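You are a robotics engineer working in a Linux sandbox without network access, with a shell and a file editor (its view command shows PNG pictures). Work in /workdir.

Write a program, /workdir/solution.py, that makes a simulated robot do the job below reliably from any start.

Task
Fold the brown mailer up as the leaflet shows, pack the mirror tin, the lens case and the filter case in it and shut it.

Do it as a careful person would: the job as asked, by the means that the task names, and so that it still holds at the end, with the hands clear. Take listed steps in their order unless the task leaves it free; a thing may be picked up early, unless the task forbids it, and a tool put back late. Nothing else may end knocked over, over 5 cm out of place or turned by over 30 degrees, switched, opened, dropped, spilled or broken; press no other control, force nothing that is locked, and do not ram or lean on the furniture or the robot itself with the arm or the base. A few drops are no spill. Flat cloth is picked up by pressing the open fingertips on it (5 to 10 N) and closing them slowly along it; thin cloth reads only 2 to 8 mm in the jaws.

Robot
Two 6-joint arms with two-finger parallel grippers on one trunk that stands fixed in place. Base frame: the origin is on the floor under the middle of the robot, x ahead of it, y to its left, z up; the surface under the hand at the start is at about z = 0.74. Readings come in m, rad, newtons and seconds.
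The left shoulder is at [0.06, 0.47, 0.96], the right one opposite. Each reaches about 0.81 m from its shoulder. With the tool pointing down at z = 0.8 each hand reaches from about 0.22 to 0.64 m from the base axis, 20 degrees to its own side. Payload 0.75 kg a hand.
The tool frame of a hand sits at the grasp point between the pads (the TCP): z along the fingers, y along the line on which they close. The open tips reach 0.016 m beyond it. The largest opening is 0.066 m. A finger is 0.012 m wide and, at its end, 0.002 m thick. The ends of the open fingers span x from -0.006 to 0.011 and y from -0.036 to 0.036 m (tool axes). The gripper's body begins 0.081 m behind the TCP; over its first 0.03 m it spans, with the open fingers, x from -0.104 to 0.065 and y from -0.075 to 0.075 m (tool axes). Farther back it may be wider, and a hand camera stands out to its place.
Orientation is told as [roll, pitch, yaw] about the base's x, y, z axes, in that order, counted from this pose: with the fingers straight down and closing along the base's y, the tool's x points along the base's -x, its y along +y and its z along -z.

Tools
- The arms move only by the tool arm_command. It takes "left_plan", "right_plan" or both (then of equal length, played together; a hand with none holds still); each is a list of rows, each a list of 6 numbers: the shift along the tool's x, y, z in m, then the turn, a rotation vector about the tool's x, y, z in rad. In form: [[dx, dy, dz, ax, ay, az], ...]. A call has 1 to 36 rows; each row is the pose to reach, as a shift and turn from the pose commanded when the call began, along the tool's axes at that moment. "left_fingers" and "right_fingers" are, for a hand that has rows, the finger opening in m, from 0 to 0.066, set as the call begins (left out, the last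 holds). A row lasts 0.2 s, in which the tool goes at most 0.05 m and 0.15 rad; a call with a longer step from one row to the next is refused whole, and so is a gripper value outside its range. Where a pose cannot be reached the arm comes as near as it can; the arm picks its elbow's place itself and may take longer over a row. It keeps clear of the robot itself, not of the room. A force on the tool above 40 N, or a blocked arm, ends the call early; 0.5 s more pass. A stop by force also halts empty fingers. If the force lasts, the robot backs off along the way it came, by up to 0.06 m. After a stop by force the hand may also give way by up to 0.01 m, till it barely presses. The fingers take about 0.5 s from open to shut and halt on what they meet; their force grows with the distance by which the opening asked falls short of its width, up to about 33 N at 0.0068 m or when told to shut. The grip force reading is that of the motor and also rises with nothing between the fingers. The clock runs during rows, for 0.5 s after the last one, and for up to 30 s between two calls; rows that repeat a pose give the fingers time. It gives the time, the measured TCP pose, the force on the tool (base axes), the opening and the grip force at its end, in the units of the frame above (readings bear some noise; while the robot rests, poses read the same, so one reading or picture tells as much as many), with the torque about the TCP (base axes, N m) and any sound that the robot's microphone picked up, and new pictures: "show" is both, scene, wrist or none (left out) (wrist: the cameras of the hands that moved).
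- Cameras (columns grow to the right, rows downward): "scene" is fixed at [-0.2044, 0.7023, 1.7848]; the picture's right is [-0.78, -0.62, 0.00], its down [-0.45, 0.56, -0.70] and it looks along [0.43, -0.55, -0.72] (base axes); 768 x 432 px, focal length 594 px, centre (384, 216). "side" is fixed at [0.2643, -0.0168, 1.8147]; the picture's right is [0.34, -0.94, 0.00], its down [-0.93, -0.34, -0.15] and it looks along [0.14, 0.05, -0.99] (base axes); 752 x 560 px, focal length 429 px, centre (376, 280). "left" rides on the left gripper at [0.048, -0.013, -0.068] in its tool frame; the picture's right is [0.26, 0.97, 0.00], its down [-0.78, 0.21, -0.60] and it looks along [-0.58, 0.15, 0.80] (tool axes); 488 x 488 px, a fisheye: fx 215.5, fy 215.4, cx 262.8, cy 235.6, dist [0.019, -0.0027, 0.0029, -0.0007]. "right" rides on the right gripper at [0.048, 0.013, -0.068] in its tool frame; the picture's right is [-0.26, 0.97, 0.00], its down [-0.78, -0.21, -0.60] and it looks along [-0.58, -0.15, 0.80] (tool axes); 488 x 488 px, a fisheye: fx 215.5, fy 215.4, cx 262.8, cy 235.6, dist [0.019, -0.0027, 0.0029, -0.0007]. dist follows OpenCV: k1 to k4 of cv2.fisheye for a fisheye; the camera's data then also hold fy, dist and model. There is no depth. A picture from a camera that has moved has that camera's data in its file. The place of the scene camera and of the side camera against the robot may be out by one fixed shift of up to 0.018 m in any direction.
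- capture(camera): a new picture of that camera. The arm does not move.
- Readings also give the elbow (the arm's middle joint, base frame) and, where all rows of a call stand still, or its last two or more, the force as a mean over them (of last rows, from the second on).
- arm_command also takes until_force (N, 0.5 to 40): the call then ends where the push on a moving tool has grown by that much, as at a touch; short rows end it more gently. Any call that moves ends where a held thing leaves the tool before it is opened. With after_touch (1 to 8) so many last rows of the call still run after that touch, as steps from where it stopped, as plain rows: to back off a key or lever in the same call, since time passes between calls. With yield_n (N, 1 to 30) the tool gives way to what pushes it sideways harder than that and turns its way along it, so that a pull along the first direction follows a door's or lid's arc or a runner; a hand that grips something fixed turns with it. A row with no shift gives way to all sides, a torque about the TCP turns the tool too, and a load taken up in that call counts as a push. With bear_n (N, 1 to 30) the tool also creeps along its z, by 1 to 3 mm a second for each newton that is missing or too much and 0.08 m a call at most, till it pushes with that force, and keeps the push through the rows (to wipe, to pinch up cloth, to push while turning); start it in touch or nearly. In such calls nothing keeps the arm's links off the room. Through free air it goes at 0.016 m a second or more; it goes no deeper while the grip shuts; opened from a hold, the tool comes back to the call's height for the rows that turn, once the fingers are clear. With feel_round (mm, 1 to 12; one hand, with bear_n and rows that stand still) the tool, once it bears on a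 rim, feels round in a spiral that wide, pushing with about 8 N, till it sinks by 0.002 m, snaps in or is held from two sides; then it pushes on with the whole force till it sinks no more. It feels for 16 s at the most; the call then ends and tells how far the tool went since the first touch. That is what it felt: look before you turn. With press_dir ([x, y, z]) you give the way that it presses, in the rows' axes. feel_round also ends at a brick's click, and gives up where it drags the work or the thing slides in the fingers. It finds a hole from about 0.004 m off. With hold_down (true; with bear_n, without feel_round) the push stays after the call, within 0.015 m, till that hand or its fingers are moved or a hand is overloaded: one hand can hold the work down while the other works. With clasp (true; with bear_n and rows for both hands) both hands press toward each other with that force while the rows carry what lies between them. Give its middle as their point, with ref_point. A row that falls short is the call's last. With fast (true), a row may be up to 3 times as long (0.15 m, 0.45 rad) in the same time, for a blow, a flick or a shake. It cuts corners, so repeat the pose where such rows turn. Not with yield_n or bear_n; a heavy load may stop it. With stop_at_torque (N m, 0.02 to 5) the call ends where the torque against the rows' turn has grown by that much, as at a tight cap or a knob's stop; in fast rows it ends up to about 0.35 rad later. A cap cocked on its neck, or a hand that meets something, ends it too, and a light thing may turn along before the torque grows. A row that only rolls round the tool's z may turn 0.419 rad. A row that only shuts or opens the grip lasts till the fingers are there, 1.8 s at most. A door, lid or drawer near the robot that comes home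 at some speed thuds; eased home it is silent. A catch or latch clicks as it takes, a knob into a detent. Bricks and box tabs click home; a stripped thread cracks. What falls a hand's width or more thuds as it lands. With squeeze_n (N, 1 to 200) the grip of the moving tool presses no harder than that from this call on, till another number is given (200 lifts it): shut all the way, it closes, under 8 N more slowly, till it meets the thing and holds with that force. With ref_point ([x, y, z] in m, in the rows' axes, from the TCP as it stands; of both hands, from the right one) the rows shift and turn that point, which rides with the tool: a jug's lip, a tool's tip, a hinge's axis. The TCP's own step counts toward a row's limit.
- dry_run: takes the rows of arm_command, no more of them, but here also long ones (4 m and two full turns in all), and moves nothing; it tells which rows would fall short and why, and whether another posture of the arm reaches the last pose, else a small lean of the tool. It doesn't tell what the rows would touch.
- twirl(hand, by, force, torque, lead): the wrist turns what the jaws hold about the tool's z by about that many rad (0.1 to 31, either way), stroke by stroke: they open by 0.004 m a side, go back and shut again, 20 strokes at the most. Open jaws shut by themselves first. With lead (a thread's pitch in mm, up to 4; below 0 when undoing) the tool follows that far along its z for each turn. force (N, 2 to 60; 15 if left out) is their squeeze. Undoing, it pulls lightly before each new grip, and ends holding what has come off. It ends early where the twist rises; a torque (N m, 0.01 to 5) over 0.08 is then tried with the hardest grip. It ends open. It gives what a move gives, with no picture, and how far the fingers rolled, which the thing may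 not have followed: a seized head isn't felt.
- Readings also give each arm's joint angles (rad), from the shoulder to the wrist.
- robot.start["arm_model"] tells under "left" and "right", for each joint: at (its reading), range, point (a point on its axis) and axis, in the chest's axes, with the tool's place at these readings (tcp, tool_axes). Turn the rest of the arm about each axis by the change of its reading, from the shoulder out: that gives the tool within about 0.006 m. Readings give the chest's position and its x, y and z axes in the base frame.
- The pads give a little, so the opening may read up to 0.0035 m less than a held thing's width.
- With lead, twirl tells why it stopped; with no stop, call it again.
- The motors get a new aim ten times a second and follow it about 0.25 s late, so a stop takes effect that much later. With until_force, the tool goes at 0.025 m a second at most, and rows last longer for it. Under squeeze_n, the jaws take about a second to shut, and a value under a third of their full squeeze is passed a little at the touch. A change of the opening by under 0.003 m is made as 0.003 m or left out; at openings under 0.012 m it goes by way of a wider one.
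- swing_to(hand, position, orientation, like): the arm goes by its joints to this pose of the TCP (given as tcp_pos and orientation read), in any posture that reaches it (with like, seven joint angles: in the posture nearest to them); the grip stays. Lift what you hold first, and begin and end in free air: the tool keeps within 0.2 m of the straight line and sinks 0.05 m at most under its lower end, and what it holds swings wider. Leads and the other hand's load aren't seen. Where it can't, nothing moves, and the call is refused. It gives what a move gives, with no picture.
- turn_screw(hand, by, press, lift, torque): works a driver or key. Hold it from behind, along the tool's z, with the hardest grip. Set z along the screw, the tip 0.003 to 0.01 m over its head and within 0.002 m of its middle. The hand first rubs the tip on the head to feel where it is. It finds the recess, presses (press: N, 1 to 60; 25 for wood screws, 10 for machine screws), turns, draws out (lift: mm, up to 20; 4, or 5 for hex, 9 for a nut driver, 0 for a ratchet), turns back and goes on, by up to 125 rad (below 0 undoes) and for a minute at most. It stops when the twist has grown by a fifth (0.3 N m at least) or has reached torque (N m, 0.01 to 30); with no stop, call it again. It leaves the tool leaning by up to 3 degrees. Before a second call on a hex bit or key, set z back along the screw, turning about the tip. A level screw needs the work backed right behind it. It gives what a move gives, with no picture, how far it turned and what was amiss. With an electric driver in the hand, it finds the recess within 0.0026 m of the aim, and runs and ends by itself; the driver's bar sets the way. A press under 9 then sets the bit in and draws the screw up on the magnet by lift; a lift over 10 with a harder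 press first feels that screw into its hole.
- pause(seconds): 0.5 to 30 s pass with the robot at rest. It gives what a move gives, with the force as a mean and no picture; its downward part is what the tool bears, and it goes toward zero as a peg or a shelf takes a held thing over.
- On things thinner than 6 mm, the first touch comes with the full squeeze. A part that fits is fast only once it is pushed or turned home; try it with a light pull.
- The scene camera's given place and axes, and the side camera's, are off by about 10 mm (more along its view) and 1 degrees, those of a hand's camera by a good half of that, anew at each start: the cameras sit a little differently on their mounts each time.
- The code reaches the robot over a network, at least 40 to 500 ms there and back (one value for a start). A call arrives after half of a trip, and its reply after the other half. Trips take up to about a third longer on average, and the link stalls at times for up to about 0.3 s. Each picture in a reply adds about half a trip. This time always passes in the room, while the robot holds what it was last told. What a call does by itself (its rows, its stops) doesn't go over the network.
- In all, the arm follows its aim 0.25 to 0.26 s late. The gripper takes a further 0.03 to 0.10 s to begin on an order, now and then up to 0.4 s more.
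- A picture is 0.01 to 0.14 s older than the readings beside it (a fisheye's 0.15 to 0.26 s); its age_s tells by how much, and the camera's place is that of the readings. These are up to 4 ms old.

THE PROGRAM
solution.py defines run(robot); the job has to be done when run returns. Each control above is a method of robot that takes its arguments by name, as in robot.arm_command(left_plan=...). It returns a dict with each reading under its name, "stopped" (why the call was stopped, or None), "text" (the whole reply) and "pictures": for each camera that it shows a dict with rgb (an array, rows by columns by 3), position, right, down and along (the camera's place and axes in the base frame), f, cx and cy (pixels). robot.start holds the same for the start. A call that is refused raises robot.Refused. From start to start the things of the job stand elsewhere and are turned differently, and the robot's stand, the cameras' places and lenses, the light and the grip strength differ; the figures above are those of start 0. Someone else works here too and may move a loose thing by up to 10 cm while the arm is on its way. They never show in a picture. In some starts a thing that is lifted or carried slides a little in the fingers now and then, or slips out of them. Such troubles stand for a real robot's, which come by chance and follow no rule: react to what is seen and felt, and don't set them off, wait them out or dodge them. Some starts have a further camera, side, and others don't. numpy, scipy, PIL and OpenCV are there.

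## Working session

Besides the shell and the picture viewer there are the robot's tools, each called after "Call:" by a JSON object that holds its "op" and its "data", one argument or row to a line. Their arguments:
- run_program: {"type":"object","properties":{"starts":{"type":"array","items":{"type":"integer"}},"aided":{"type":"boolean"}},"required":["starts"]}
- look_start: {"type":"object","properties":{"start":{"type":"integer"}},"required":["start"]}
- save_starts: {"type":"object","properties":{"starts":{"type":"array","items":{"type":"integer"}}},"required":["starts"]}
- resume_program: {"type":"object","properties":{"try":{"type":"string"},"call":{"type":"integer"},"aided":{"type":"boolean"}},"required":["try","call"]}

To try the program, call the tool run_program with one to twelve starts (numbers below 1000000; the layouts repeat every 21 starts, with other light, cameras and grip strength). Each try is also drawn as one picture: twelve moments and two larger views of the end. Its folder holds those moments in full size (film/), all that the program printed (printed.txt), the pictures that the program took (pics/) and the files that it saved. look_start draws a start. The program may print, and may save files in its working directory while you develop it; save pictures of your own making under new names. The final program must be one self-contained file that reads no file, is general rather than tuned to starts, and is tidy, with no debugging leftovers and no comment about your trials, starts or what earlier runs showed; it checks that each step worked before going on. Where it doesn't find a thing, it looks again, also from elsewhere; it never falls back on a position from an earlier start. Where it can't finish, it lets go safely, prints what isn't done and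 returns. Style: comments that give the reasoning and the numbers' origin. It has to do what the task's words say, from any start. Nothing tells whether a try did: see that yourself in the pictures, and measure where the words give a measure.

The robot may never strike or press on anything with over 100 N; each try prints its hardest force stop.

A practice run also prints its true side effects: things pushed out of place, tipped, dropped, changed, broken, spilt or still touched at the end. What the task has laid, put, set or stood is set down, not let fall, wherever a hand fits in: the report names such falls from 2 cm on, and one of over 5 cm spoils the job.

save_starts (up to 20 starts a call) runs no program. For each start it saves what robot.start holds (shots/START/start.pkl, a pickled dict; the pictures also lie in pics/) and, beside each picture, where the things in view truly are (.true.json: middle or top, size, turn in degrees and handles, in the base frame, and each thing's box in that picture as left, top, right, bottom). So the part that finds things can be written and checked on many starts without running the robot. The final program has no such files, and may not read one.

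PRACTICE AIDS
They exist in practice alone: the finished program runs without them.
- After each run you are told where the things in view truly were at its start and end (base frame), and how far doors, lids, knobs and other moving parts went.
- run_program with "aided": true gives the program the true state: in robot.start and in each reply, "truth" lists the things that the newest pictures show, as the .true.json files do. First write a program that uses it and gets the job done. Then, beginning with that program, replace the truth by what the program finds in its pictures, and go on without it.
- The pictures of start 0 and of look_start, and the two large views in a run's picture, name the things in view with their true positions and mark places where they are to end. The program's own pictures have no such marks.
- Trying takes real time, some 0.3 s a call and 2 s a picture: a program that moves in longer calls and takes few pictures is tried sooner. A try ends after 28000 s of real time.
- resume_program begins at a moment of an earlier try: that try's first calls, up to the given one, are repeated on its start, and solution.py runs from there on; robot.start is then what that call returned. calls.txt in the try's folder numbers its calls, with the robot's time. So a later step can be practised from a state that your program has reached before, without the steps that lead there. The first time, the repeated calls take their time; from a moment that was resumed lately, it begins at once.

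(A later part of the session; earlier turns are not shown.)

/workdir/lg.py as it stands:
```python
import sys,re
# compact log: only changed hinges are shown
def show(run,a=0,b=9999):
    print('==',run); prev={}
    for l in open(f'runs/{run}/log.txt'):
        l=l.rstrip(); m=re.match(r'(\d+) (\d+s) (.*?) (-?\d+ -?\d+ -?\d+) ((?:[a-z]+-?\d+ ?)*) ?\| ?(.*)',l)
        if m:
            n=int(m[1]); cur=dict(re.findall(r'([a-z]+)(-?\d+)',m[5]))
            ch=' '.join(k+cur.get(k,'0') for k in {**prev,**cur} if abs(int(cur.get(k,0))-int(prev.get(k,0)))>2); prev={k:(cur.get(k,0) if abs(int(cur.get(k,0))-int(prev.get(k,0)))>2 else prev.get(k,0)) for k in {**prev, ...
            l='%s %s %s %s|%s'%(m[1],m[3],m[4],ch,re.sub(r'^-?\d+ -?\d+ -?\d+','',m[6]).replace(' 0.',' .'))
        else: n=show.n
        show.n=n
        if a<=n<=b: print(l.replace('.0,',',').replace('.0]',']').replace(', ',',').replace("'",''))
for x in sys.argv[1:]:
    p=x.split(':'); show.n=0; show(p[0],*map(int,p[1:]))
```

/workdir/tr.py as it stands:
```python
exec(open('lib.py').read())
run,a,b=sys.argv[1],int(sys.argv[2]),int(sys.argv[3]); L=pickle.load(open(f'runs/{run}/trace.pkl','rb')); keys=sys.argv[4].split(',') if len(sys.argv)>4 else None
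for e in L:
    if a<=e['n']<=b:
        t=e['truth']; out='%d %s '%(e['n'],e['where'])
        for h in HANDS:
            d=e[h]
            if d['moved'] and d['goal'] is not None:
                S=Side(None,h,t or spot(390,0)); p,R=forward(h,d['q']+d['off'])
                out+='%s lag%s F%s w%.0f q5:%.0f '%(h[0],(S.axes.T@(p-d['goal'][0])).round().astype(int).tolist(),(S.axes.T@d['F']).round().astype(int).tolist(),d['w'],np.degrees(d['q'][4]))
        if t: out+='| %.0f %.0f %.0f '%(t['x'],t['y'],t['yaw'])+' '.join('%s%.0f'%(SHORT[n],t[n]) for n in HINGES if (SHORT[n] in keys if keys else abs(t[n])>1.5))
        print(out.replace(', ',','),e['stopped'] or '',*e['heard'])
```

Call:
{"op": "run_program", "data": {
  "starts": [8,9,10,12,13,14,16,17],
  "aided": true
}}

```text
start 8: the program ran to its end; ended at 854 s after 421 calls; force stops 0; side effects: none; picture: runs/058_start8/film.png
truly, at the start (base frame, m): brown mailer middle [0.382, -0.003, 0.741], turned 72.0 degrees; mirror tin middle [0.336, 0.495, 0.748], turned 94.0 degrees; brown mailer inside top [0.378, -0.002, 0.743], turned 72.0 degrees; lens case middle [0.593, 0.3, 0.748], turned 130.0 degrees; filter case middle [0.523, -0.168, 0.748], turned 146.0 degrees; brown mailer left outer wall middle [0.343, -0.119, 0.741], turned to -0.0 degrees (shut 90.0, open 0.0); brown mailer left wall top middle [0.333, -0.15, 0.741], turned to -0.0 degrees (shut 90.0, open 0.0); brown mailer left back ear middle [0.271, -0.085, 0.741], turned to 0.0 degrees (shut 90.0, open 0.0); brown mailer left front ear middle [0.421, -0.134, 0.741], turned to -0.0 degrees (shut 90.0, open 0.0); brown mailer left inner wall middle [0.323, -0.18, 0.741], turned to -0.0 degrees (shut 90.0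, open 0.0); brown mailer back wall middle [0.305, 0.023, 0.741], turned to -0.0 degrees (shut 90.0, open 0.0); brown mailer front wall middle [0.458, -0.028, 0.741], turned to 0.0 degrees (shut 90.0, open 0.0); brown mailer left lid wing middle [0.198, -0.05, 0.741], turned to 0.0 degrees (shut 90.0, open 0.0); brown mailer right inner wall middle [0.44, 0.174, 0.741], turned to -0.0 degrees (shut 90.0, open 0.0); brown mailer lid middle [0.23, 0.047, 0.741], turned to -0.0 degrees (shut 90.0, open 0.0); brown mailer right wall top middle [0.43, 0.144, 0.741], turned to -0.0 degrees (shut 90.0, open 0.0)
truly, at the end (base frame, m): brown mailer middle [0.386, 0.004, 0.741], turned -89.0 degrees; mirror tin middle [0.336, 0.495, 0.748], turned 94.0 degrees; brown mailer inside top [0.39, 0.004, 0.743], turned -89.0 degrees; lens case middle [0.377, 0.379, 0.748], turned -1.0 degrees; filter case middle [0.573, -0.187, 0.748], turned 142.0 degrees; brown mailer right inner wall middle [0.389, -0.137, 0.786], turned to 70.2 degrees (shut 90.0, open 0.0); brown mailer left lid wing middle [0.461, 0.109, 0.847], turned to -10.2 degrees (shut 90.0, open 0.0); brown mailer right lid wing middle [0.458, -0.097, 0.848], turned to 12.5 degrees (shut 90.0, open 0.0); brown mailer right wall top middle [0.39, -0.148, 0.759], turned to 32.1 degrees (shut 90.0, open 0.0); brown mailer left back ear middle [0.424, 0.11, 0.772], turned to 48.5 degrees (shut 90.0, open 0.0); brown mailer left inner wall middle [0.381, 0.19, 0.743], turned to 0.7 degrees (shut 90.0, open 0.0); brown mailer left wall top middle [0.382, 0.159, 0.742], turned to 0.6 degrees (shut 90.0, open 0.0); brown mailer right back ear middle [0.424, -0.09, 0.773], turned to 77.2 degrees (shut 90.0, open 0.0); brown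 mailer left front ear middle [0.354, 0.092, 0.769], turned to 94.1 degrees (shut 90.0, open 0.0); brown mailer right outer wall middle [0.389, -0.117, 0.749], turned to 14.6 degrees (shut 90.0, open 0.0); brown mailer right front ear middle [0.359, -0.085, 0.769], turned to 94.7 degrees (shut 90.0, open 0.0)
truly, parts that move: brown mailer left outer wall turns from 90 (shut) to 0 (open) degrees: -0 at the start, -0.3 to 0.8 on the way, 0.2 at the end; brown mailer left wall top turns from 90 (shut) to 0 (open) degrees: -0 at the start, -0.1 to 1.4 on the way, 0.6 at the end; brown mailer left back ear turns from 90 (shut) to 0 (open) degrees: 0 at the start, -11.2 to 106.4 on the way, 48.5 at the end; brown mailer left front ear turns from 90 (shut) to 0 (open) degrees: -0 at the start, -42.2 to 172 on the way, 94.1 at the end; brown mailer left inner wall turns from 90 (shut) to 0 (open) degrees: -0 at the start, -0 to 1.4 on the way, 0.7 at the end; brown mailer back wall turns from 90 (shut) to 0 (open) degrees: -0 at the start, -0 to 86.5 on the way, 78.6 at the end; brown mailer front wall turns from 90 (shut) to 0 (open) degrees: 0 at the start, 0 to 152 on the way, 89.5 at the end; brown mailer left lid wing turns from 90 (shut) to 0 (open) degrees: 0 at the start, -26.8 to 0.3 on the way, -10.2 at the end
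A step was broken off: the filter case is not in the fingers.
A step was broken off: the filter case lies out of reach.
A step was broken off: the filter case lies out of reach.
A step was broken off: the filter case lies out of reach.
A step was broken off: the filter case lies out of reach.
A step was broken off: the filter case lies out of reach.
STOPPED the right wall does not lock the side walls 421

start 9: the program ran to its end; ended at 1019 s after 482 calls; force stops 0; side effects: none; picture: runs/058_start9/film.png
truly, at the start (base frame, m): brown mailer middle [0.367, 0.065, 0.741], turned -97.0 degrees; mirror tin middle [0.365, 0.356, 0.748], turned 42.0 degrees; brown mailer inside top [0.371, 0.064, 0.743], turned -97.0 degrees; lens case middle [0.554, 0.258, 0.748], turned -77.0 degrees; filter case middle [0.257, -0.204, 0.748], turned 59.0 degrees; brown mailer right wall top middle [0.349, -0.089, 0.741], turned to -0.0 degrees (shut 90.0, open 0.0); brown mailer right outer wall middle [0.352, -0.057, 0.741], turned to -0.0 degrees (shut 90.0, open 0.0); brown mailer right inner wall middle [0.345, -0.12, 0.741], turned to -0.0 degrees (shut 90.0, open 0.0); brown mailer right front ear middle [0.275, -0.037, 0.741], turned to -0.0 degrees (shut 90.0, open 0.0); brown mailer right back ear middle [0.432, -0.056, 0.741], turned to 0.0 degrees (shut 90.0, open 0.0); brown mailer right lid wing middle [0.513, -0.056, 0.741], turned to 0.0 degrees (shut 90.0, open 0.0); brown mailer front wall middle [0.287, 0.074, 0.741], turned to 0.0 degrees (shut 90.0, open 0.0); brown mailer back wall middle [0.447, 0.055, 0.741], turned to -0.0 degrees (shut 90.0, open 0.0); brown mailer left inner wall middle [0.389, 0.25, 0.741], turned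 to -0.0 degrees (shut 90.0, open 0.0); brown mailer left wall top middle [0.385, 0.219, 0.741], turned to -0.0 degrees (shut 90.0, open 0.0); brown mailer lid middle [0.525, 0.046, 0.741], turned to -0.0 degrees (shut 90.0, open 0.0)
truly, at the end (base frame, m): brown mailer middle [0.398, -0.003, 0.741], turned -91.0 degrees; brown mailer left wall top middle [0.4, 0.087, 0.799], turned to 93.1 degrees (shut 90.0, open 0.0); brown mailer right wall top middle [0.396, -0.093, 0.8], turned to 82.6 degrees (shut 90.0, open 0.0); brown mailer left outer wall middle [0.4, 0.091, 0.771], turned to 89.5 degrees (shut 90.0, open 0.0); brown mailer right outer wall middle [0.396, -0.096, 0.771], turned to 89.6 degrees (shut 90.0, open 0.0); brown mailer left lid wing middle [0.4, 0.078, 0.776], turned to 93.6 degrees (shut 90.0, open 0.0); brown mailer left inner wall middle [0.399, 0.083, 0.771], turned to 86.2 degrees (shut 90.0, open 0.0); brown mailer right inner wall middle [0.396, -0.089, 0.772], turned to 96.7 degrees (shut 90.0, open 0.0); brown mailer lid middle [0.398, -0.003, 0.797], turned to 91.5 degrees (shut 90.0, open 0.0); brown mailer back wall middle [0.449, -0.004, 0.771], turned to 91.2 degrees (shut 90.0, open 0.0); brown mailer front wall middle [0.346, -0.002, 0.77], turned to 89.2 degrees (shut 90.0, open 0.0); leaflet middle [0.749, 0.094, 0.873], turned -93.0 degrees; lens tissue pack middle [0.355, -0.523, 0.771], turned -90.0 degrees; acetone dropper middle [0.265, -0.502, 0.785], turned -90.0 degrees; lens brush middle [0.265, -0.564, 0.786], turned -90.0 degrees
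truly, parts that move: brown mailer right wall top turns from 90 (shut) to 0 (open) degrees: -0 at the start, -0.1 to 87.3 on the way, 82.6 at the end; brown mailer right outer wall turns from 90 (shut) to 0 (open) degrees: -0 at the start, -0 to 90.6 on the way, 89.6 at the end; brown mailer right inner wall turns from 90 (shut) to 0 (open) degrees: -0 at the start, -0 to 109.3 on the way, 96.7 at the end; brown mailer right front ear turns from 90 (shut) to 0 (open) degrees: -0 at the start, -42.9 to 172 on the way, 89.4 at the end; brown mailer right back ear turns from 90 (shut) to 0 (open) degrees: 0 at the start, -12 to 172 on the way, 89.4 at the end; brown mailer right lid wing turns from 90 (shut) to 0 (open) degrees: 0 at the start, -36.5 to 172 on the way, 93.7 at the end; brown mailer front wall turns from 90 (shut) to 0 (open) degrees: 0 at the start, 0 to 152.1 on the way, 89.2 at the end; brown mailer back wall turns from 90 (shut) to 0 (open) degrees: -0 at the start, -0 to 91.3 on the way, 91.2 at the end
done 1018.2

start 10: the program ran to its end; ended at 1075 s after 533 calls; force stops 1, the hardest at 40 N; side effects: none; picture: runs/058_start10/film.png
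truly, at the start (base frame, m): brown mailer middle [0.385, -0.022, 0.741], turned -46.0 degrees; mirror tin middle [0.328, 0.214, 0.748], turned 29.0 degrees; brown mailer inside top [0.388, -0.019, 0.743], turned -46.0 degrees; lens case middle [0.337, 0.366, 0.748], turned -14.0 degrees; filter case middle [0.5, -0.262, 0.748], turned 92.0 degrees; brown mailer left back ear middle [0.363, 0.114, 0.741], turned to 0.0 degrees (shut 90.0, open 0.0); brown mailer left inner wall middle [0.255, 0.112, 0.741], turned to -0.0 degrees (shut 90.0, open 0.0); brown mailer left wall top middle [0.277, 0.089, 0.741], turned to -0.0 degrees (shut 90.0, open 0.0); brown mailer left outer wall middle [0.299, 0.066, 0.741], turned to -0.0 degrees (shut 90.0, open 0.0); brown mailer front wall middle [0.327, -0.078, 0.741], turned to 0.0 degrees (shut 90.0, open 0.0); brown mailer left lid wing middle [0.428, 0.163, 0.741], turned to 0.0 degrees (shut 90.0, open 0.0); brown mailer left front ear middle [0.25, 0.004, 0.741], turned to -0.0 degrees (shut 90.0, open 0.0); brown mailer right front ear middle [0.406, -0.158, 0.741], turned to -0.0 degrees (shut 90.0, open 0.0); brown mailer back wall middle [0.443, 0.034, 0.741], turned to -0.0 degrees (shut 90.0, open 0.0); brown mailer lid middle [0.499, 0.089, 0.741], turned to -0.0 degrees (shut 90.0, open 0.0); brown mailer right outer wall middle [0.47, -0.11, 0.741], turned to -0.0 degrees (shut 90.0, open 0.0)
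truly, at the end (base frame, m): brown mailer right wall top middle [0.407, -0.093, 0.799], turned to 95.0 degrees (shut 90.0, open 0.0); brown mailer left wall top middle [0.411, 0.088, 0.799], turned to 92.9 degrees (shut 90.0, open 0.0); brown mailer right outer wall middle [0.407, -0.096, 0.771], turned to 89.5 degrees (shut 90.0, open 0.0); brown mailer left outer wall middle [0.411, 0.091, 0.771], turned to 89.5 degrees (shut 90.0, open 0.0); brown mailer right lid wing middle [0.409, -0.083, 0.776], turned to 93.6 degrees (shut 90.0, open 0.0); brown mailer right inner wall middle [0.407, -0.089, 0.771], turned to 84.3 degrees (shut 90.0, open 0.0); brown mailer left lid wing middle [0.412, 0.078, 0.776], turned to 94.0 degrees (shut 90.0, open 0.0); brown mailer left inner wall middle [0.411, 0.084, 0.771], turned to 86.4 degrees (shut 90.0, open 0.0); brown mailer lid middle [0.41, -0.002, 0.797], turned to 91.5 degrees (shut 90.0, open 0.0); brown mailer back wall middle [0.46, -0.003, 0.771], turned to 91.2 degrees (shut 90.0, open 0.0); brown mailer tuck flap middle [0.36, -0.001, 0.769], turned to 88.0 degrees (shut 90.0, open 0.0); brown mailer front wall middle [0.357, -0.001, 0.77], turned to 89.2 degrees (shut 90.0, open 0.0); leaflet middle [0.79, 0.024, 0.873], turned -95.0 degrees; acetone dropper middle [0.315, -0.602, 0.785], turned -90.0 degrees
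truly, parts that move: brown mailer left back ear turns from 90 (shut) to 0 (open) degrees: 0 at the start, -11.5 to 172 on the way, 89.4 at the end; brown mailer left inner wall turns from 90 (shut) to 0 (open) degrees: -0 at the start, -0 to 108.5 on the way, 86.4 at the end; brown mailer left wall top turns from 90 (shut) to 0 (open) degrees: -0 at the start, -0.1 to 99.6 on the way, 92.9 at the end; brown mailer left outer wall turns from 90 (shut) to 0 (open) degrees: -0 at the start, -0.2 to 90.5 on the way, 89.5 at the end; brown mailer front wall turns from 90 (shut) to 0 (open) degrees: 0 at the start, 0 to 152.1 on the way, 89.2 at the end; brown mailer left lid wing turns from 90 (shut) to 0 (open) degrees: 0 at the start, 0 to 172 on the way, 94 at the end; brown mailer left front ear turns from 90 (shut) to 0 (open) degrees: -0 at the start, -42.7 to 172 on the way, 89.4 at the end; brown mailer right front ear turns from 90 (shut) to 0 (open) degrees: -0 at the start, -42.7 to 172 on the way, 89.6 at the end
A step was broken off: the filter case is not in the fingers.
A step was broken off: a hand met too much force.
done 1074.0

start 12: the program ran to its end; ended at 1348 s after 679 calls; force stops 0; side effects: none; picture: runs/058_start12/film.png
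truly, at the start (base frame, m): brown mailer middle [0.469, 0.025, 0.741], turned 49.0 degrees; mirror tin middle [0.349, 0.326, 0.748], turned -52.0 degrees; brown mailer inside top [0.466, 0.027, 0.743], turned 49.0 degrees; lens case middle [0.531, 0.273, 0.748], turned 27.0 degrees; filter case middle [0.402, -0.314, 0.748], turned -90.0 degrees; brown mailer right lid wing middle [0.416, 0.207, 0.741], turned to 0.0 degrees (shut 90.0, open 0.0); brown mailer left wall top middle [0.367, -0.092, 0.741], turned to -0.0 degrees (shut 90.0, open 0.0); brown mailer left inner wall middle [0.347, -0.116, 0.741], turned to -0.0 degrees (shut 90.0, open 0.0); brown mailer lid middle [0.348, 0.129, 0.741], turned to -0.0 degrees (shut 90.0, open 0.0); brown mailer tuck flap middle [0.291, 0.178, 0.741], turned to -0.0 degrees (shut 90.0, open 0.0); brown mailer left outer wall middle [0.388, -0.068, 0.741], turned to -0.0 degrees (shut 90.0, open 0.0); brown mailer left back ear middle [0.335, -0.008, 0.741], turned to 0.0 degrees (shut 90.0, open 0.0); brown mailer right back ear middle [0.483, 0.161, 0.741], turned to 0.0 degrees (shut 90.0, open 0.0); brown mailer left front ear middle [0.455, -0.112, 0.741], turned to -0.0 degrees (shut 90.0, open 0.0); brown mailer back wall middle [0.408, 0.078, 0.741], turned to -0.0 degrees (shut 90.0, open 0.0); brown mailer left lid wing middle [0.28, 0.051, 0.741], turned to 0.0 degrees (shut 90.0, open 0.0)
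truly, at the end (base frame, m): mirror tin middle [0.378, -0.128, 0.751], turned -26.0 degrees; filter case middle [0.365, -0.173, 0.751], turned 159.0 degrees; brown mailer tuck flap middle [0.338, -0.176, 0.864], turned to 53.9 degrees (shut 90.0, open 0.0); brown mailer lid middle [0.395, -0.198, 0.834], turned to 46.7 degrees (shut 90.0, open 0.0); brown mailer left lid wing middle [0.411, -0.115, 0.819], turned to 87.9 degrees (shut 90.0, open 0.0); brown mailer left wall top middle [0.412, -0.108, 0.799], turned to 94.0 degrees (shut 90.0, open 0.0); brown mailer right lid wing middle [0.353, -0.268, 0.819], turned to 93.2 degrees (shut 90.0, open 0.0); brown mailer front wall middle [0.332, -0.174, 0.77], turned to 89.0 degrees (shut 90.0, open 0.0); brown mailer back wall middle [0.429, -0.211, 0.771], turned to 89.6 degrees (shut 90.0, open 0.0); brown mailer left outer wall middle [0.413, -0.105, 0.771], turned to 89.5 degrees (shut 90.0, open 0.0); brown mailer right inner wall middle [0.35, -0.273, 0.771], turned to 88.5 degrees (shut 90.0, open 0.0); leaflet middle [0.779, -0.065, 0.873], turned -92.0 degrees; acetone dropper middle [0.315, -0.602, 0.785], turned -90.0 degrees
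truly, parts that move: brown mailer right lid wing turns from 90 (shut) to 0 (open) degrees: 0 at the start, -12 to 172 on the way, 93.2 at the end; brown mailer left wall top turns from 90 (shut) to 0 (open) degrees: -0 at the start, -0.1 to 100.1 on the way, 94 at the end; brown mailer left inner wall turns from 90 (shut) to 0 (open) degrees: -0 at the start, -0 to 108.8 on the way, 85.3 at the end; brown mailer lid turns from 90 (shut) to 0 (open) degrees: -0 at the start, -6.6 to 86.9 on the way, 46.7 at the end; brown mailer tuck flap turns from 90 (shut) to 0 (open) degrees: -0 at the start, -0 to 104.7 on the way, 53.9 at the end; brown mailer left outer wall turns from 90 (shut) to 0 (open) degrees: -0 at the start, -0.2 to 90.4 on the way, 89.5 at the end; brown mailer left back ear turns from 90 (shut) to 0 (open) degrees: 0 at the start, -12.2 to 172 on the way, 89.4 at the end; brown mailer right back ear turns from 90 (shut) to 0 (open) degrees: 0 at the start, -12.2 to 172 on the way, 89.4 at the end
STOPPED the mailer does not come to its spot shutting the lid 679

start 13: the program ran to its end; ended at 1249 s after 620 calls; force stops 0; side effects: none; picture: runs/058_start13/film.png
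truly, at the start (base frame, m): brown mailer middle [0.395, 0.006, 0.741], turned 80.0 degrees; mirror tin middle [0.311, 0.278, 0.748], turned 133.0 degrees; brown mailer inside top [0.391, 0.007, 0.743], turned 80.0 degrees; lens case middle [0.576, 0.226, 0.748], turned -42.0 degrees; filter case middle [0.296, -0.397, 0.748], turned -165.0 degrees; brown mailer left inner wall middle [0.364, -0.178, 0.741], turned to -0.0 degrees (shut 90.0, open 0.0); brown mailer left wall top middle [0.369, -0.147, 0.741], turned to -0.0 degrees (shut 90.0, open 0.0); brown mailer left outer wall middle [0.374, -0.115, 0.741], turned to -0.0 degrees (shut 90.0, open 0.0); brown mailer left front ear middle [0.454, -0.118, 0.741], turned to -0.0 degrees (shut 90.0, open 0.0); brown mailer left back ear middle [0.298, -0.091, 0.741], turned to 0.0 degrees (shut 90.0, open 0.0); brown mailer right back ear middle [0.337, 0.13, 0.741], turned to 0.0 degrees (shut 90.0, open 0.0); brown mailer right lid wing middle [0.255, 0.135, 0.741], turned to 0.0 degrees (shut 90.0, open 0.0); brown mailer right outer wall middle [0.416, 0.127, 0.741], turned to -0.0 degrees (shut 90.0, open 0.0); brown mailer right wall top middle [0.422, 0.158, 0.741], turned to -0.0 degrees (shut 90.0, open 0.0); brown mailer right inner wall middle [0.427, 0.189, 0.741], turned to -0.0 degrees (shut 90.0, open 0.0); brown mailer back wall middle [0.316, 0.02, 0.741], turned to -0.0 degrees (shut 90.0, open 0.0)
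truly, at the end (base frame, m): brown mailer middle [0.4, -0.183, 0.741], turned -104.0 degrees; mirror tin middle [0.389, -0.119, 0.751], turned -171.0 degrees; lens case middle [0.364, -0.219, 0.751], turned -14.0 degrees; filter case middle [0.383, -0.164, 0.751], turned -14.0 degrees; brown mailer lid middle [0.416, -0.187, 0.835], turned to 46.0 degrees (shut 90.0, open 0.0); brown mailer right lid wing middle [0.383, -0.261, 0.82], turned to 93.6 degrees (shut 90.0, open 0.0); brown mailer tuck flap middle [0.357, -0.172, 0.867], turned to 50.7 degrees (shut 90.0, open 0.0); brown mailer right wall top middle [0.379, -0.27, 0.799], turned to 92.8 degrees (shut 90.0, open 0.0); brown mailer right inner wall middle [0.38, -0.267, 0.771], turned to 86.4 degrees (shut 90.0, open 0.0); brown mailer right outer wall middle [0.378, -0.274, 0.771], turned to 89.5 degrees (shut 90.0, open 0.0); brown mailer right back ear middle [0.407, -0.277, 0.769], turned to 89.4 degrees (shut 90.0, open 0.0); brown mailer back wall middle [0.45, -0.195, 0.771], turned to 89.5 degrees (shut 90.0, open 0.0); brown mailer front wall middle [0.35, -0.171, 0.77], turned to 89.0 degrees (shut 90.0, open 0.0); brown mailer left lid wing middle [0.42, -0.104, 0.82], turned to 93.2 degrees (shut 90.0, open 0.0); brown mailer left wall top middle [0.421, -0.095, 0.799], turned to 93.9 degrees (shut 90.0, open 0.0); brown mailer left outer wall middle [0.422, -0.092, 0.771], turned to 89.5 degrees (shut 90.0, open 0.0)
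truly, parts that move: brown mailer left inner wall turns from 90 (shut) to 0 (open) degrees: -0 at the start, -0 to 111 on the way, 85.1 at the end; brown mailer left wall top turns from 90 (shut) to 0 (open) degrees: -0 at the start, -0.1 to 99.8 on the way, 93.9 at the end; brown mailer left outer wall turns from 90 (shut) to 0 (open) degrees: -0 at the start, -0.2 to 90.4 on the way, 89.5 at the end; brown mailer left front ear turns from 90 (shut) to 0 (open) degrees: -0 at the start, -43 to 172 on the way, 89.4 at the end; brown mailer left back ear turns from 90 (shut) to 0 (open) degrees: 0 at the start, -11.5 to 172 on the way, 89.4 at the end; brown mailer right back ear turns from 90 (shut) to 0 (open) degrees: 0 at the start, -11.5 to 172 on the way, 89.4 at the end; brown mailer right lid wing turns from 90 (shut) to 0 (open) degrees: 0 at the start, -25.9 to 172 on the way, 93.6 at the end; brown mailer right outer wall turns from 90 (shut) to 0 (open) degrees: -0 at the start, -0 to 90.6 on the way, 89.5 at the end
A step was broken off: a pose is out of the left reach.
A step was broken off: a pose is out of the left reach.
A step was broken off: a pose is out of the left reach.
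A step was broken off: a pose is out of the left reach.
A step was broken off: a pose is out of the left reach.
A step was broken off: a pose is out of the left reach.
A step was broken off: a pose is out of the left reach.
STOPPED the mailer does not come to its spot shutting the lid 620

start 14: the program ran to its end; ended at 1351 s after 670 calls; force stops 0; side effects: none; picture: runs/058_start14/film.png
truly, at the start (base frame, m): brown mailer middle [0.399, 0.007, 0.741], turned 146.0 degrees; mirror tin middle [0.523, 0.163, 0.748], turned -172.0 degrees; brown mailer inside top [0.397, 0.004, 0.743], turned 146.0 degrees; lens case middle [0.298, 0.235, 0.748], turned 153.0 degrees; filter case middle [0.369, -0.279, 0.748], turned 66.0 degrees; brown mailer back wall middle [0.354, -0.059, 0.741], turned to -0.0 degrees (shut 90.0, open 0.0); brown mailer lid middle [0.31, -0.125, 0.741], turned to -0.0 degrees (shut 90.0, open 0.0); brown mailer left lid wing middle [0.395, -0.183, 0.741], turned to 0.0 degrees (shut 90.0, open 0.0); brown mailer left back ear middle [0.448, -0.121, 0.741], turned to 0.0 degrees (shut 90.0, open 0.0); brown mailer tuck flap middle [0.268, -0.187, 0.741], turned to -0.0 degrees (shut 90.0, open 0.0); brown mailer right lid wing middle [0.224, -0.067, 0.741], turned to 0.0 degrees (shut 90.0, open 0.0); brown mailer right back ear middle [0.262, 0.005, 0.741], turned to 0.0 degrees (shut 90.0, open 0.0); brown mailer left outer wall middle [0.501, -0.062, 0.741], turned to -0.0 degrees (shut 90.0, open 0.0); brown mailer right outer wall middle [0.298, 0.076, 0.741], turned to -0.0 degrees (shut 90.0, open 0.0); brown mailer right front ear middle [0.351, 0.136, 0.741], turned to -0.0 degrees (shut 90.0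, open 0.0); brown mailer left wall top middle [0.528, -0.08, 0.741], turned to -0.0 degrees (shut 90.0, open 0.0)
truly, at the end (base frame, m): brown mailer middle [0.407, 0.005, 0.741], turned -94.0 degrees; brown mailer left wall top middle [0.413, 0.095, 0.799], turned to 93.1 degrees (shut 90.0, open 0.0); brown mailer right wall top middle [0.4, -0.085, 0.799], turned to 94.6 degrees (shut 90.0, open 0.0); brown mailer left outer wall middle [0.413, 0.098, 0.771], turned to 89.5 degrees (shut 90.0, open 0.0); brown mailer right outer wall middle [0.4, -0.089, 0.771], turned to 89.5 degrees (shut 90.0, open 0.0); brown mailer left lid wing middle [0.414, 0.085, 0.776], turned to 93.6 degrees (shut 90.0, open 0.0); brown mailer left inner wall middle [0.413, 0.091, 0.771], turned to 86.1 degrees (shut 90.0, open 0.0); brown mailer right lid wing middle [0.402, -0.076, 0.776], turned to 94.0 degrees (shut 90.0, open 0.0); brown mailer right inner wall middle [0.401, -0.082, 0.771], turned to 84.6 degrees (shut 90.0, open 0.0); brown mailer lid middle [0.407, 0.005, 0.797], turned to 91.5 degrees (shut 90.0, open 0.0); brown mailer front wall middle [0.355, 0.008, 0.77], turned to 89.2 degrees (shut 90.0, open 0.0); brown mailer back wall middle [0.457, 0.001, 0.771], turned to 91.2 degrees (shut 90.0, open 0.0); leaflet middle [0.713, 0.039, 0.873], turned -87.0 degrees
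truly, parts that move: brown mailer back wall turns from 90 (shut) to 0 (open) degrees: -0 at the start, -0 to 92.8 on the way, 91.2 at the end; brown mailer lid turns from 90 (shut) to 0 (open) degrees: -0 at the start, -16.1 to 91.5 on the way, 91.5 at the end; brown mailer left lid wing turns from 90 (shut) to 0 (open) degrees: 0 at the start, -33.6 to 172 on the way, 93.6 at the end; brown mailer left back ear turns from 90 (shut) to 0 (open) degrees: 0 at the start, -10.2 to 172 on the way, 89.4 at the end; brown mailer tuck flap turns from 90 (shut) to 0 (open) degrees: -0 at the start, -0 to 108.3 on the way, 88 at the end; brown mailer right lid wing turns from 90 (shut) to 0 (open) degrees: 0 at the start, -10.1 to 172 on the way, 94 at the end; brown mailer right back ear turns from 90 (shut) to 0 (open) degrees: 0 at the start, -10.2 to 172 on the way, 89.4 at the end; brown mailer left outer wall turns from 90 (shut) to 0 (open) degrees: -0 at the start, -0.2 to 90.4 on the way, 89.5 at the end
done 1350.4

start 16: the program ran to its end; ended at 1512 s after 653 calls; force stops 0; side effects: none; picture: runs/058_start16/film.png
truly, at the start (base frame, m): brown mailer middle [0.466, 0.053, 0.741], turned 72.0 degrees; mirror tin middle [0.55, 0.388, 0.748], turned -75.0 degrees; brown mailer inside top [0.462, 0.054, 0.743], turned 72.0 degrees; lens case middle [0.322, 0.313, 0.748], turned -160.0 degrees; filter case middle [0.329, -0.153, 0.748], turned 117.0 degrees; brown mailer left back ear middle [0.355, -0.029, 0.741], turned to 0.0 degrees (shut 90.0, open 0.0); brown mailer left wall top middle [0.417, -0.094, 0.741], turned to -0.0 degrees (shut 90.0, open 0.0); brown mailer left outer wall middle [0.427, -0.063, 0.741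], turned to -0.0 degrees (shut 90.0, open 0.0); brown mailer left inner wall middle [0.407, -0.124, 0.741], turned to -0.0 degrees (shut 90.0, open 0.0); brown mailer left lid wing middle [0.282, 0.005, 0.741], turned to 0.0 degrees (shut 90.0, open 0.0); brown mailer right lid wing middle [0.347, 0.201, 0.741], turned to 0.0 degrees (shut 90.0, open 0.0); brown mailer back wall middle [0.389, 0.079, 0.741], turned to -0.0 degrees (shut 90.0, open 0.0); brown mailer left front ear middle [0.506, -0.078, 0.741], turned to -0.0 degrees (shut 90.0, open 0.0); brown mailer lid middle [0.314, 0.103, 0.741], turned to -0.0 degrees (shut 90.0, open 0.0); brown mailer right back ear middle [0.426, 0.185, 0.741], turned to 0.0 degrees (shut 90.0, open 0.0); brown mailer tuck flap middle [0.243, 0.127, 0.741], turned to -0.0 degrees (shut 90.0, open 0.0)
truly, at the end (base frame, m): brown mailer middle [0.481, -0.16, 0.741], turned -99.0 degrees; mirror tin middle [0.466, -0.097, 0.751], turned 106.0 degrees; lens case middle [0.446, -0.213, 0.751], turned -99.0 degrees; filter case middle [0.462, -0.151, 0.751], turned -9.0 degrees; brown mailer right lid wing middle [0.468, -0.24, 0.817], turned to 93.6 degrees (shut 90.0, open 0.0); brown mailer tuck flap middle [0.434, -0.152, 0.86], turned to 52.8 degrees (shut 90.0, open 0.0); brown mailer right wall top middle [0.467, -0.249, 0.799], turned to 91.6 degrees (shut 90.0, open 0.0); brown mailer lid middle [0.495, -0.162, 0.832], turned to 49.2 degrees (shut 90.0, open 0.0); brown mailer right inner wall middle [0.467, -0.245, 0.771], turned to 87.7 degrees (shut 90.0, open 0.0); brown mailer right outer wall middle [0.466, -0.252, 0.771], turned to 89.5 degrees (shut 90.0, open 0.0); brown mailer front wall middle [0.43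, -0.152, 0.77], turned to 89.3 degrees (shut 90.0, open 0.0); brown mailer back wall middle [0.532, -0.168, 0.771], turned to 89.7 degrees (shut 90.0, open 0.0); brown mailer left lid wing middle [0.495, -0.08, 0.817], turned to 93.2 degrees (shut 90.0, open 0.0); brown mailer left wall top middle [0.496, -0.071, 0.8], turned to 90.2 degrees (shut 90.0, open 0.0); brown mailer left inner wall middle [0.495, -0.075, 0.771], turned to 89.1 degrees (shut 90.0, open 0.0); brown mailer left outer wall middle [0.497, -0.068, 0.771], turned to 89.5 degrees (shut 90.0, open 0.0)
truly, parts that move: brown mailer left back ear turns from 90 (shut) to 0 (open) degrees: 0 at the start, -10.8 to 172 on the way, 89.4 at the end; brown mailer left wall top turns from 90 (shut) to 0 (open) degrees: -0 at the start, -0.6 to 99.9 on the way, 90.2 at the end; brown mailer left outer wall turns from 90 (shut) to 0 (open) degrees: -0 at the start, -0.1 to 90.4 on the way, 89.5 at the end; brown mailer left inner wall turns from 90 (shut) to 0 (open) degrees: -0 at the start, -0 to 110.3 on the way, 89.1 at the end; brown mailer left lid wing turns from 90 (shut) to 0 (open) degrees: 0 at the start, 0 to 172 on the way, 93.2 at the end; brown mailer right lid wing turns from 90 (shut) to 0 (open) degrees: 0 at the start, -28.3 to 172 on the way, 93.6 at the end; brown mailer back wall turns from 90 (shut) to 0 (open) degrees: -0 at the start, -0 to 92.8 on the way, 89.7 at the end; brown mailer left front ear turns from 90 (shut) to 0 (open) degrees: -0 at the start, -48.3 to 172 on the way, 89.4 at the end
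A step was broken off: a pose is out of the left reach.
A step was broken off: a pose is out of the left reach.
A step was broken off: a pose is out of the left reach.
A step was broken off: a pose is out of the left reach.
STOPPED the mailer does not come to its spot shutting the lid 653

start 17: the program ran to its end; ended at 1033 s after 510 calls; force stops 0; side effects: none; picture: runs/058_start17/film.png
truly, at the start (base frame, m): brown mailer middle [0.39, 0.069, 0.741], turned 101.0 degrees; mirror tin middle [0.271, 0.334, 0.748], turned 45.0 degrees; brown mailer inside top [0.386, 0.068, 0.743], turned 101.0 degrees; lens case middle [0.358, 0.347, 0.748], turned 101.0 degrees; filter case middle [0.373, -0.294, 0.748], turned 71.0 degrees; brown mailer right inner wall middle [0.356, 0.252, 0.741], turned to 0.0 degrees (shut 90.0, open 0.0); brown mailer right wall top middle [0.361, 0.221, 0.741], turned to -0.0 degrees (shut 90.0, open 0.0); brown mailer right outer wall middle [0.367, 0.189, 0.741], turned to -0.0 degrees (shut 90.0, open 0.0); brown mailer right front ear middle [0.447, 0.194, 0.741], turned to -0.0 degrees (shut 90.0, open 0.0); brown mailer left lid wing middle [0.252, -0.062, 0.741], turned to 0.0 degrees (shut 90.0, open 0.0); brown mailer left back ear middle [0.333, -0.056, 0.741], turned to 0.0 degrees (shut 90.0, open 0.0); brown mailer right back ear middle [0.292, 0.165, 0.741], turned to 0.0 degrees (shut 90.0, open 0.0); brown mailer lid middle [0.233, 0.039, 0.741], turned to -0.0 degrees (shut 90.0, open 0.0); brown mailer back wall middle [0.311, 0.054, 0.741], turned to -0.0 degrees (shut 90.0, open 0.0); brown mailer left outer wall middle [0.413, -0.052, 0.741], turned to -0.0 degrees (shut 90.0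, open 0.0); brown mailer left wall top middle [0.418, -0.083, 0.741], turned to -0.0 degrees (shut 90.0, open 0.0)
truly, at the end (base frame, m): brown mailer middle [0.38, 0.005, 0.741], turned -91.0 degrees; mirror tin middle [0.295, 0.455, 0.748], turned -104.0 degrees; brown mailer inside top [0.384, 0.005, 0.743], turned -91.0 degrees; lens case middle [0.358, 0.347, 0.748], turned 101.0 degrees; filter case middle [0.376, -0.382, 0.748], turned 179.0 degrees; brown mailer right lid wing middle [0.453, -0.099, 0.847], turned to -14.8 degrees (shut 90.0, open 0.0); brown mailer left lid wing middle [0.451, 0.106, 0.848], turned to 0.9 degrees (shut 90.0, open 0.0); brown mailer right inner wall middle [0.377, -0.177, 0.768], turned to 6.8 degrees (shut 90.0, open 0.0); brown mailer right wall top middle [0.377, -0.149, 0.755], turned to 5.6 degrees (shut 90.0, open 0.0); brown mailer right back ear middle [0.417, -0.101, 0.771], turned to 48.0 degrees (shut 90.0, open 0.0); brown mailer left inner wall middle [0.384, 0.191, 0.742], turned to 0.5 degrees (shut 90.0, open 0.0); brown mailer right front ear middle [0.351, -0.087, 0.768], turned to 85.1 degrees (shut 90.0, open 0.0); brown mailer left wall top middle [0.384, 0.159, 0.742], turned to -0.2 degrees (shut 90.0, open 0.0); brown mailer right outer wall middle [0.378, -0.117, 0.748], turned to 12.6 degrees (shut 90.0, open 0.0); brown mailer left back ear middle [0.416, 0.094, 0.772], turned to 89.7 degrees (shut 90.0, open 0.0); brown mailer left front ear middle [0.354, 0.095, 0.768], turned to 89.5 degrees (shut 90.0, open 0.0)
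truly, parts that move: brown mailer right inner wall turns from 90 (shut) to 0 (open) degrees: 0 at the start, 0 to 23.9 on the way, 6.8 at the end; brown mailer right wall top turns from 90 (shut) to 0 (open) degrees: -0 at the start, -0.1 to 20.9 on the way, 5.6 at the end; brown mailer right outer wall turns from 90 (shut) to 0 (open) degrees: -0 at the start, -0 to 90.4 on the way, 12.6 at the end; brown mailer right front ear turns from 90 (shut) to 0 (open) degrees: -0 at the start, -56 to 172 on the way, 85.1 at the end; brown mailer left lid wing turns from 90 (shut) to 0 (open) degrees: 0 at the start, 0 to 2.6 on the way, 0.9 at the end; brown mailer left back ear turns from 90 (shut) to 0 (open) degrees: 0 at the start, -12.8 to 172 on the way, 89.7 at the end; brown mailer right back ear turns from 90 (shut) to 0 (open) degrees: 0 at the start, -12.8 to 90 on the way, 48 at the end; brown mailer lid turns from 90 (shut) to 0 (open) degrees: -0 at the start, -17.8 to 27.8 on the way, -2.3 at the end
STOPPED the right wall does not lock the side walls 510
```

```bash
cd /workdir; python3 lg.py 058_start8 058_start17:140 058_start12:440 | cut -c1-170
```

```text
== 058_start8
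  lens18 [7,0,-91] 0.64
  filt18 [5,2,4] 0.45
  mirr18 [2,-1,-94] 0.76
21 survey 12 1.1 1.8 382 -3 72 |  .98
  lens1 [3,-2,-88] 0.68
34 park l 382 -3 72 |  .98
  filt1 [3,-2,1] 0.73
  TROUBLE 38 the filter case is not in the fingers [park,__enter__,carrying]
45 park l 382 -3 72 |  .99
  filt1 [5,-2,0] 0.59
  TROUBLE 46 the filter case lies out of reach [park,__enter__,carrying]
53 park l 382 -3 72 |  .99
  TROUBLE 53 the filter case lies out of reach [park,__enter__,carrying]
60 park l 382 -3 72 |  .99
65 drag r 368 -30 36 |  .98
70 drag r 352 -34 3 |  .98
75 drag r 332 -30 -30 |  1.0
80 drag r 322 -21 -57 |  .98
85 drag r 320 -5 -84 |  .99
90 drag r 315 -1 -88 |  .99
  lens16 [3,-3,1] 0.43
  filt16 [5,0,0] 0.47
  mirr16 [0,-1,-94] 0.79
109 survey 24 0.9 2.2 315 -1 -88 |  1.0
  TROUBLE 109 the filter case lies out of reach [park,__enter__,carrying]
116 park l 315 -1 -88 |  1.0
  TROUBLE 116 the filter case lies out of reach [park,__enter__,carrying]
123 park l 315 -1 -88 |  1.0
  TROUBLE 123 the filter case lies out of reach [park,__enter__,carrying]
130 park l 315 -1 -88 |  1.0
141 crease_wing r 316 -2 -88 rw16|  1.0
153 lift_back r 319 -1 -86 b37|  .92
165 fold_back r 319 -1 -87 b84 l14|  .99
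170 drag r 381 -1 -89 |  .98
180 crease_front r 385 -1 -89 b76 f12|  .99
190 lift_front r 388 -1 -87 f42|  .99
201 fold_front r 396 0 -85 f90 lfe-21 rfe-21|  .96
223 fold_ears r 395 -1 -87 l10 f82 rfe95 rbe94|  .98
245 fold_ears l 403 -5 -91 b79 l6 lfe95 lbe59| lbe+33 .98
259 lean_lid r 390 0 -86 rw12 b64 f91 lbe49| lbe+43 .96
273 lean_lid r 376 1 -79 | lbe+44 .97
278 drag r 385 0 -88 | lbe+44 .98
292 lean_lid l 385 3 -91 b78 l-16 rbe88 lw-10| lbe+44 rbe+6 .97
307 crease_side r 385 3 -91 l0 rt5 ri11| lbe+44 rbe+6 .98
322 lift_side r 385 3 -90 ro41| lbe+44 rbe+5 rt+4 ri-5 1.0
348 roll_side r 383 3 -91 f88 rfe90 rt34 ri71 ro52| lbe+43 ro+38 rt+56 ri+19 .9
355 seat_side r 383 3 -91 b83 rbe94| lbe+43 rbe-4 ro+38 rt+56 ri+19 .91
366 lock_side r 388 58 -92 rfe95 rbe77 ro14| lbe+43 lw-22 .93
376 carry l 386 0 -90 b80| lbe+43 lw-22 rfe-60 rbe+13 .93
391 lift_side r 385 1 -90 | lbe+43 lw-22 rfe-60 rbe+13 .93
406 lift_side r 385 3 -89 | lbe+43 lw-22 rfe-60 rbe+13 .92
421 lift_side r 386 4 -89 | lbe+43 lw-22 rfe-60 rbe+13 rt-4 ri+5 .92
== 058_start17
141 drag r 382 -2 -90 |  .99
151 crease_front r 384 -1 -90 b77 f13|  .99
161 lift_front r 387 -1 -89 f43|  .99
172 fold_front r 393 0 -88 f93 lfe-29 rfe-29|  .95
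194 fold_ears r 393 1 -88 l8 f81 rfe95 rbe30| rbe+63 .92
216 fold_ears l 395 -1 -88 lfe95 lbe93| rbe+63 .91
230 lean_lid r 396 -2 -86 rw-15 b81 l-18 lbe88| lbe+7 rbe+63 .91
245 crease_side r 396 -2 -85 l0 f90 rt6 ri8| lbe+6 .96
260 lift_side r 395 0 -85 b63 rbe54 ro36| lbe+6 rbe-23 ro+7 rt-10 .88
286 roll_side r 392 -1 -87 b81 lfe91 rfe83 rbe43 ro12| lbe+5 rfe-82 rbe+46 ro-29 rt-26 ri+69 .82
301 crease_side r 392 0 -86 b74 ro19| lbe+5 rfe-82 rbe-16 ro-36 rt-16 ri+74 .82
316 lift_side r 392 0 -86 b63 rfe90 rbe56 ro38| lbe+5 rfe-88 rbe-27 ri-6 .9
342 roll_side r 390 0 -87 b82 rfe82 rbe45 ro13| lbe+5 rfe-80 rbe+45 ro-25 rt-32 ri+69 .82
357 crease_side r 391 -1 -87 b74 ro21| lbe+5 rfe-80 rbe-11 ro-7 rt-40 ri+58 .85
372 lift_side r 390 1 -87 b63 rfe90 rbe57 ro39| lbe+5 rfe-88 rbe-20 rt+5 ri-6 .89
398 roll_side r 386 1 -89 b82 rfe84 rbe47 ro13| lfe+4 lbe+5 rfe-80 rbe+43 ro-24 rt-33 ri+70 .81
413 crease_side r 386 1 -88 b76 ro19| lfe+4 lbe+5 rfe-80 rbe-13 ro-23 rt-26 ri+67 .82
428 lift_side r 386 1 -89 b63 rfe90 rbe57 ro38| lfe+4 lbe+5 rfe-85 rbe-22 .89
454 roll_side r 384 2 -89 b82 rfe82 rbe47 ro13| lfe+5 lbe+5 rfe+8 rbe+42 ro-29 rt-26 ri+70 .85
469 crease_side r 383 5 -89 b77 ro18| lfe+5 lbe+5 rfe+8 rbe+41 ro-20 rt-30 ri+67 .84
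484 lift_side r 383 6 -89 b64 rfe90 rbe57 ro38| lfe+5 lbe+5 rbe+33 .98
510 roll_side r 380 5 -91 b82 rfe85 rbe48 ro13| lfe+5 rfe-74 rbe+42 ro-30 rt-25 ri+69 .83
== 058_start12
442 push_to_end r 406 -12 -92 | li+5 .99
  inside {mirr: [-57,15]} [(mirr,-58,14,11,85)]
  lens1 [-1,7,92] 0.87
459 put_in l 410 -10 -89 | li+5 .98
  inside {lens: [21,15],mirr: [-57,15]} [(lens,20,15,11,177),(mirr,-59,14,11,86)]
471 carry r 391 -4 -91 | li+4 .99
478 push_to_end l 390 -3 -91 | li+4 1.0
  inside {lens: [46,16],mirr: [-58,14]} [(lens,45,15,11,-179),(mirr,-58,14,11,85)]
  filt1 [8,-1,0] 0.81
495 put_in l 394 0 -89 | li+4 .98
  inside {lens: [45,14],filt: [-3,0],mirr: [-57,12]} [(lens,45,15,11,-179),(filt,-2,-1,11,-91),(mirr,-58,12,11,86)]
515 fold_wing r 396 0 -87 rw94|  .97
533 fold_wing l 397 -1 -88 ri88 lw94|  .96
546 fold_tuck l 400 -2 -90 l3 ri84 t50| rt-5 ri+6 .98
559 shut_lid l 405 5 -99 b91 l50 lw89| lw+4 rt-5 ri+6 1.0
569 carry l 431 -91 -86 | rt-4 ri+5 .93
579 carry r 463 59 -104 | rt-4 ri+5 .99
589 carry l 400 -89 -90 t53| lt-5 ri+4 .97
599 carry r 432 63 -109 l39 t50| lt-4 .97
609 carry l 400 -90 -90 l48 ri87 t53| lw-86 lt-5 li+6 .96
619 carry r 432 62 -109 l39 t50| lw-38 lt-5 .97
629 carry l 400 -90 -90 l49| lw-86 lt-5 li+6 .97
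639 carry r 434 63 -107 l39| lw-38 lt-5 .98
649 carry l 400 -90 -90 l48| lw-84 lt-5 .97
659 carry r 431 65 -106 l39 rt91| lw-48 lt-5 .98
669 carry l 393 -85 -91 | lt-5 .97
679 carry l 380 -192 -111 l47 t54|  .91
```

```bash
cd /workdir && for s in 9 10 12 13 14 16; do python3 lg.py 058_start$s | grep -A2 -E 'fold_tuck' | cut -c1-150; done; python3 tr.py 058_start12 547 557 l,t,lw,rw,b; python3 tr.py 058_start9 469 480 l,t,lw,rw,b
```

```text
469 fold_tuck l 400 -6 -91 t50| rw+7 rt+7 ri-7 .98
482 shut_lid l 398 -3 -91 b91 l92 t88| l-4 rw+7 rt+7 ri-7 .97
520 fold_tuck l 411 -2 -89 t49| rt-5 ri+6 1.01
533 shut_lid l 409 -2 -91 b91 l92 t88| l-5 rt-5 ri+6 1.0
546 fold_tuck l 400 -2 -90 l3 ri84 t50| rt-5 ri+6 .98
559 shut_lid l 405 5 -99 b91 l50 lw89| lw+4 rt-5 ri+6 1.0
569 carry l 431 -91 -86 | rt-4 ri+5 .93
498 fold_tuck l 417 2 -91 rt95 ri84 t52| rt-5 ri+6 .95
508 carry l 393 3 -90 | rt-5 ri+6 .96
521 shut_lid l 398 8 -98 l49 t48| rt-5 ri+6 .97
657 fold_tuck l 404 5 -91 t50| li+4 rt-5 ri+6 1.0
670 shut_lid l 407 5 -94 b91 l92 t88| l-4 rt-5 ri+5 .99
521 fold_tuck l 416 -7 -90 t51|  1.0
531 carry r 395 -3 -91 |  1.0
544 shut_lid l 399 3 -99 l50 rt95 ri84 t47| rt-5 ri+6 .99
547 pressing_side:1284 r lag[0,0,2] F[-1,1,1] w0 q5:62 | 400 -2 -90 b90 l3 t50 lw94 rw94 
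548 pressing_side:1285 r lag[0,-2,-3] F[0,-3,19] w0 q5:58 | 400 -2 -90 b90 l3 t50 lw94 rw94 
549 shut_lid:1353 l lag[1,-1,-2] F[5,-4,-1] w54 q5:54 | 400 -2 -90 b90 l3 t50 lw94 rw94 
550 shut_lid:1355 l lag[-1,-2,-1] F[6,-7,4] w54 q5:50 | 400 -2 -90 b91 l51 t91 lw94 rw94 
551 shut_lid:1359 l lag[-3,-7,-1] F[6,-7,4] w44 q5:49 | 404 -4 -92 b90 l55 t105 lw94 rw94 
552 shut_lid:1360 l lag[-5,-5,4] F[-4,1,2] w44 q5:23 | 412 -8 -96 b90 l72 t88 lw94 rw108 
553 shut_lid:1361 l lag[-1,-1,0] F[2,-3,3] w60 q5:33 | 412 -8 -96 b91 l71 t62 lw94 rw109 
554 pressing_side:1287 r lag[-1,0,-2] F[-3,5,-3] w0 q5:64 | 412 -8 -96 b91 l73 t58 lw94 rw94 
555 shut_lid:1364 l lag[-1,-1,5] F[3,-2,21] w59 q5:41 | 410 -8 -96 b91 l87 t38 lw89 rw94 
556 shut_lid:1365 l lag[0,1,1] F[-4,4,-2] w59 q5:46 | 405 5 -99 b91 l50 t49 lw89 rw94 
557 look:1481 l lag[0,1,1] F[-1,5,-1] w66 q5:44 r lag[0,-2,-2] F[0,-2,-3] w66 q5:47 | 405 5 -99 b91 l50 t49 lw89 rw94 
470 pressing_side:1284 r lag[1,1,0] F[-1,1,2] w0 q5:59 | 400 -6 -91 b89 l1 t50 lw94 rw94 
471 pressing_side:1285 r lag[0,-1,0] F[2,-3,19] w0 q5:55 | 400 -6 -91 b89 l1 t50 lw94 rw94 
472 shut_lid:1353 l lag[-1,-1,0] F[5,-5,-2] w54 q5:52 | 400 -6 -91 b89 l1 t50 lw94 rw94 
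473 shut_lid:1355 l lag[0,0,0] F[3,-6,3] w54 q5:49 | 400 -6 -91 b91 l48 t92 lw94 rw94 
474 shut_lid:1359 l lag[-2,-5,1] F[3,-5,5] w44 q5:47 | 401 -6 -91 b91 l49 t110 lw94 rw94 
475 shut_lid:1360 l lag[-2,-6,0] F[-5,2,1] w44 q5:22 | 401 -6 -91 b91 l69 t107 lw94 rw94 
476 shut_lid:1361 l lag[-1,1,0] F[3,-3,4] w60 q5:32 | 401 -6 -91 b91 l67 t104 lw94 rw94 
477 pressing_side:1287 r lag[-2,1,0] F[-1,4,-4] w0 q5:61 | 401 -6 -91 b91 l67 t104 lw94 rw94 
478 shut_lid:1364 l lag[1,-1,0] F[3,-1,18] w59 q5:40 | 398 -4 -91 b91 l92 t88 lw94 rw94 
479 shut_lid:1365 l lag[0,-1,0] F[-6,3,-1] w60 q5:45 | 398 -3 -91 b91 l92 t88 lw94 rw94 
480 look:1481 l lag[-1,2,0] F[-3,4,-1] w66 q5:42 r lag[0,0,-3] F[1,1,-3] w66 q5:44 | 398 -3 -91 b91 l92 t88 lw94 rw94 
```

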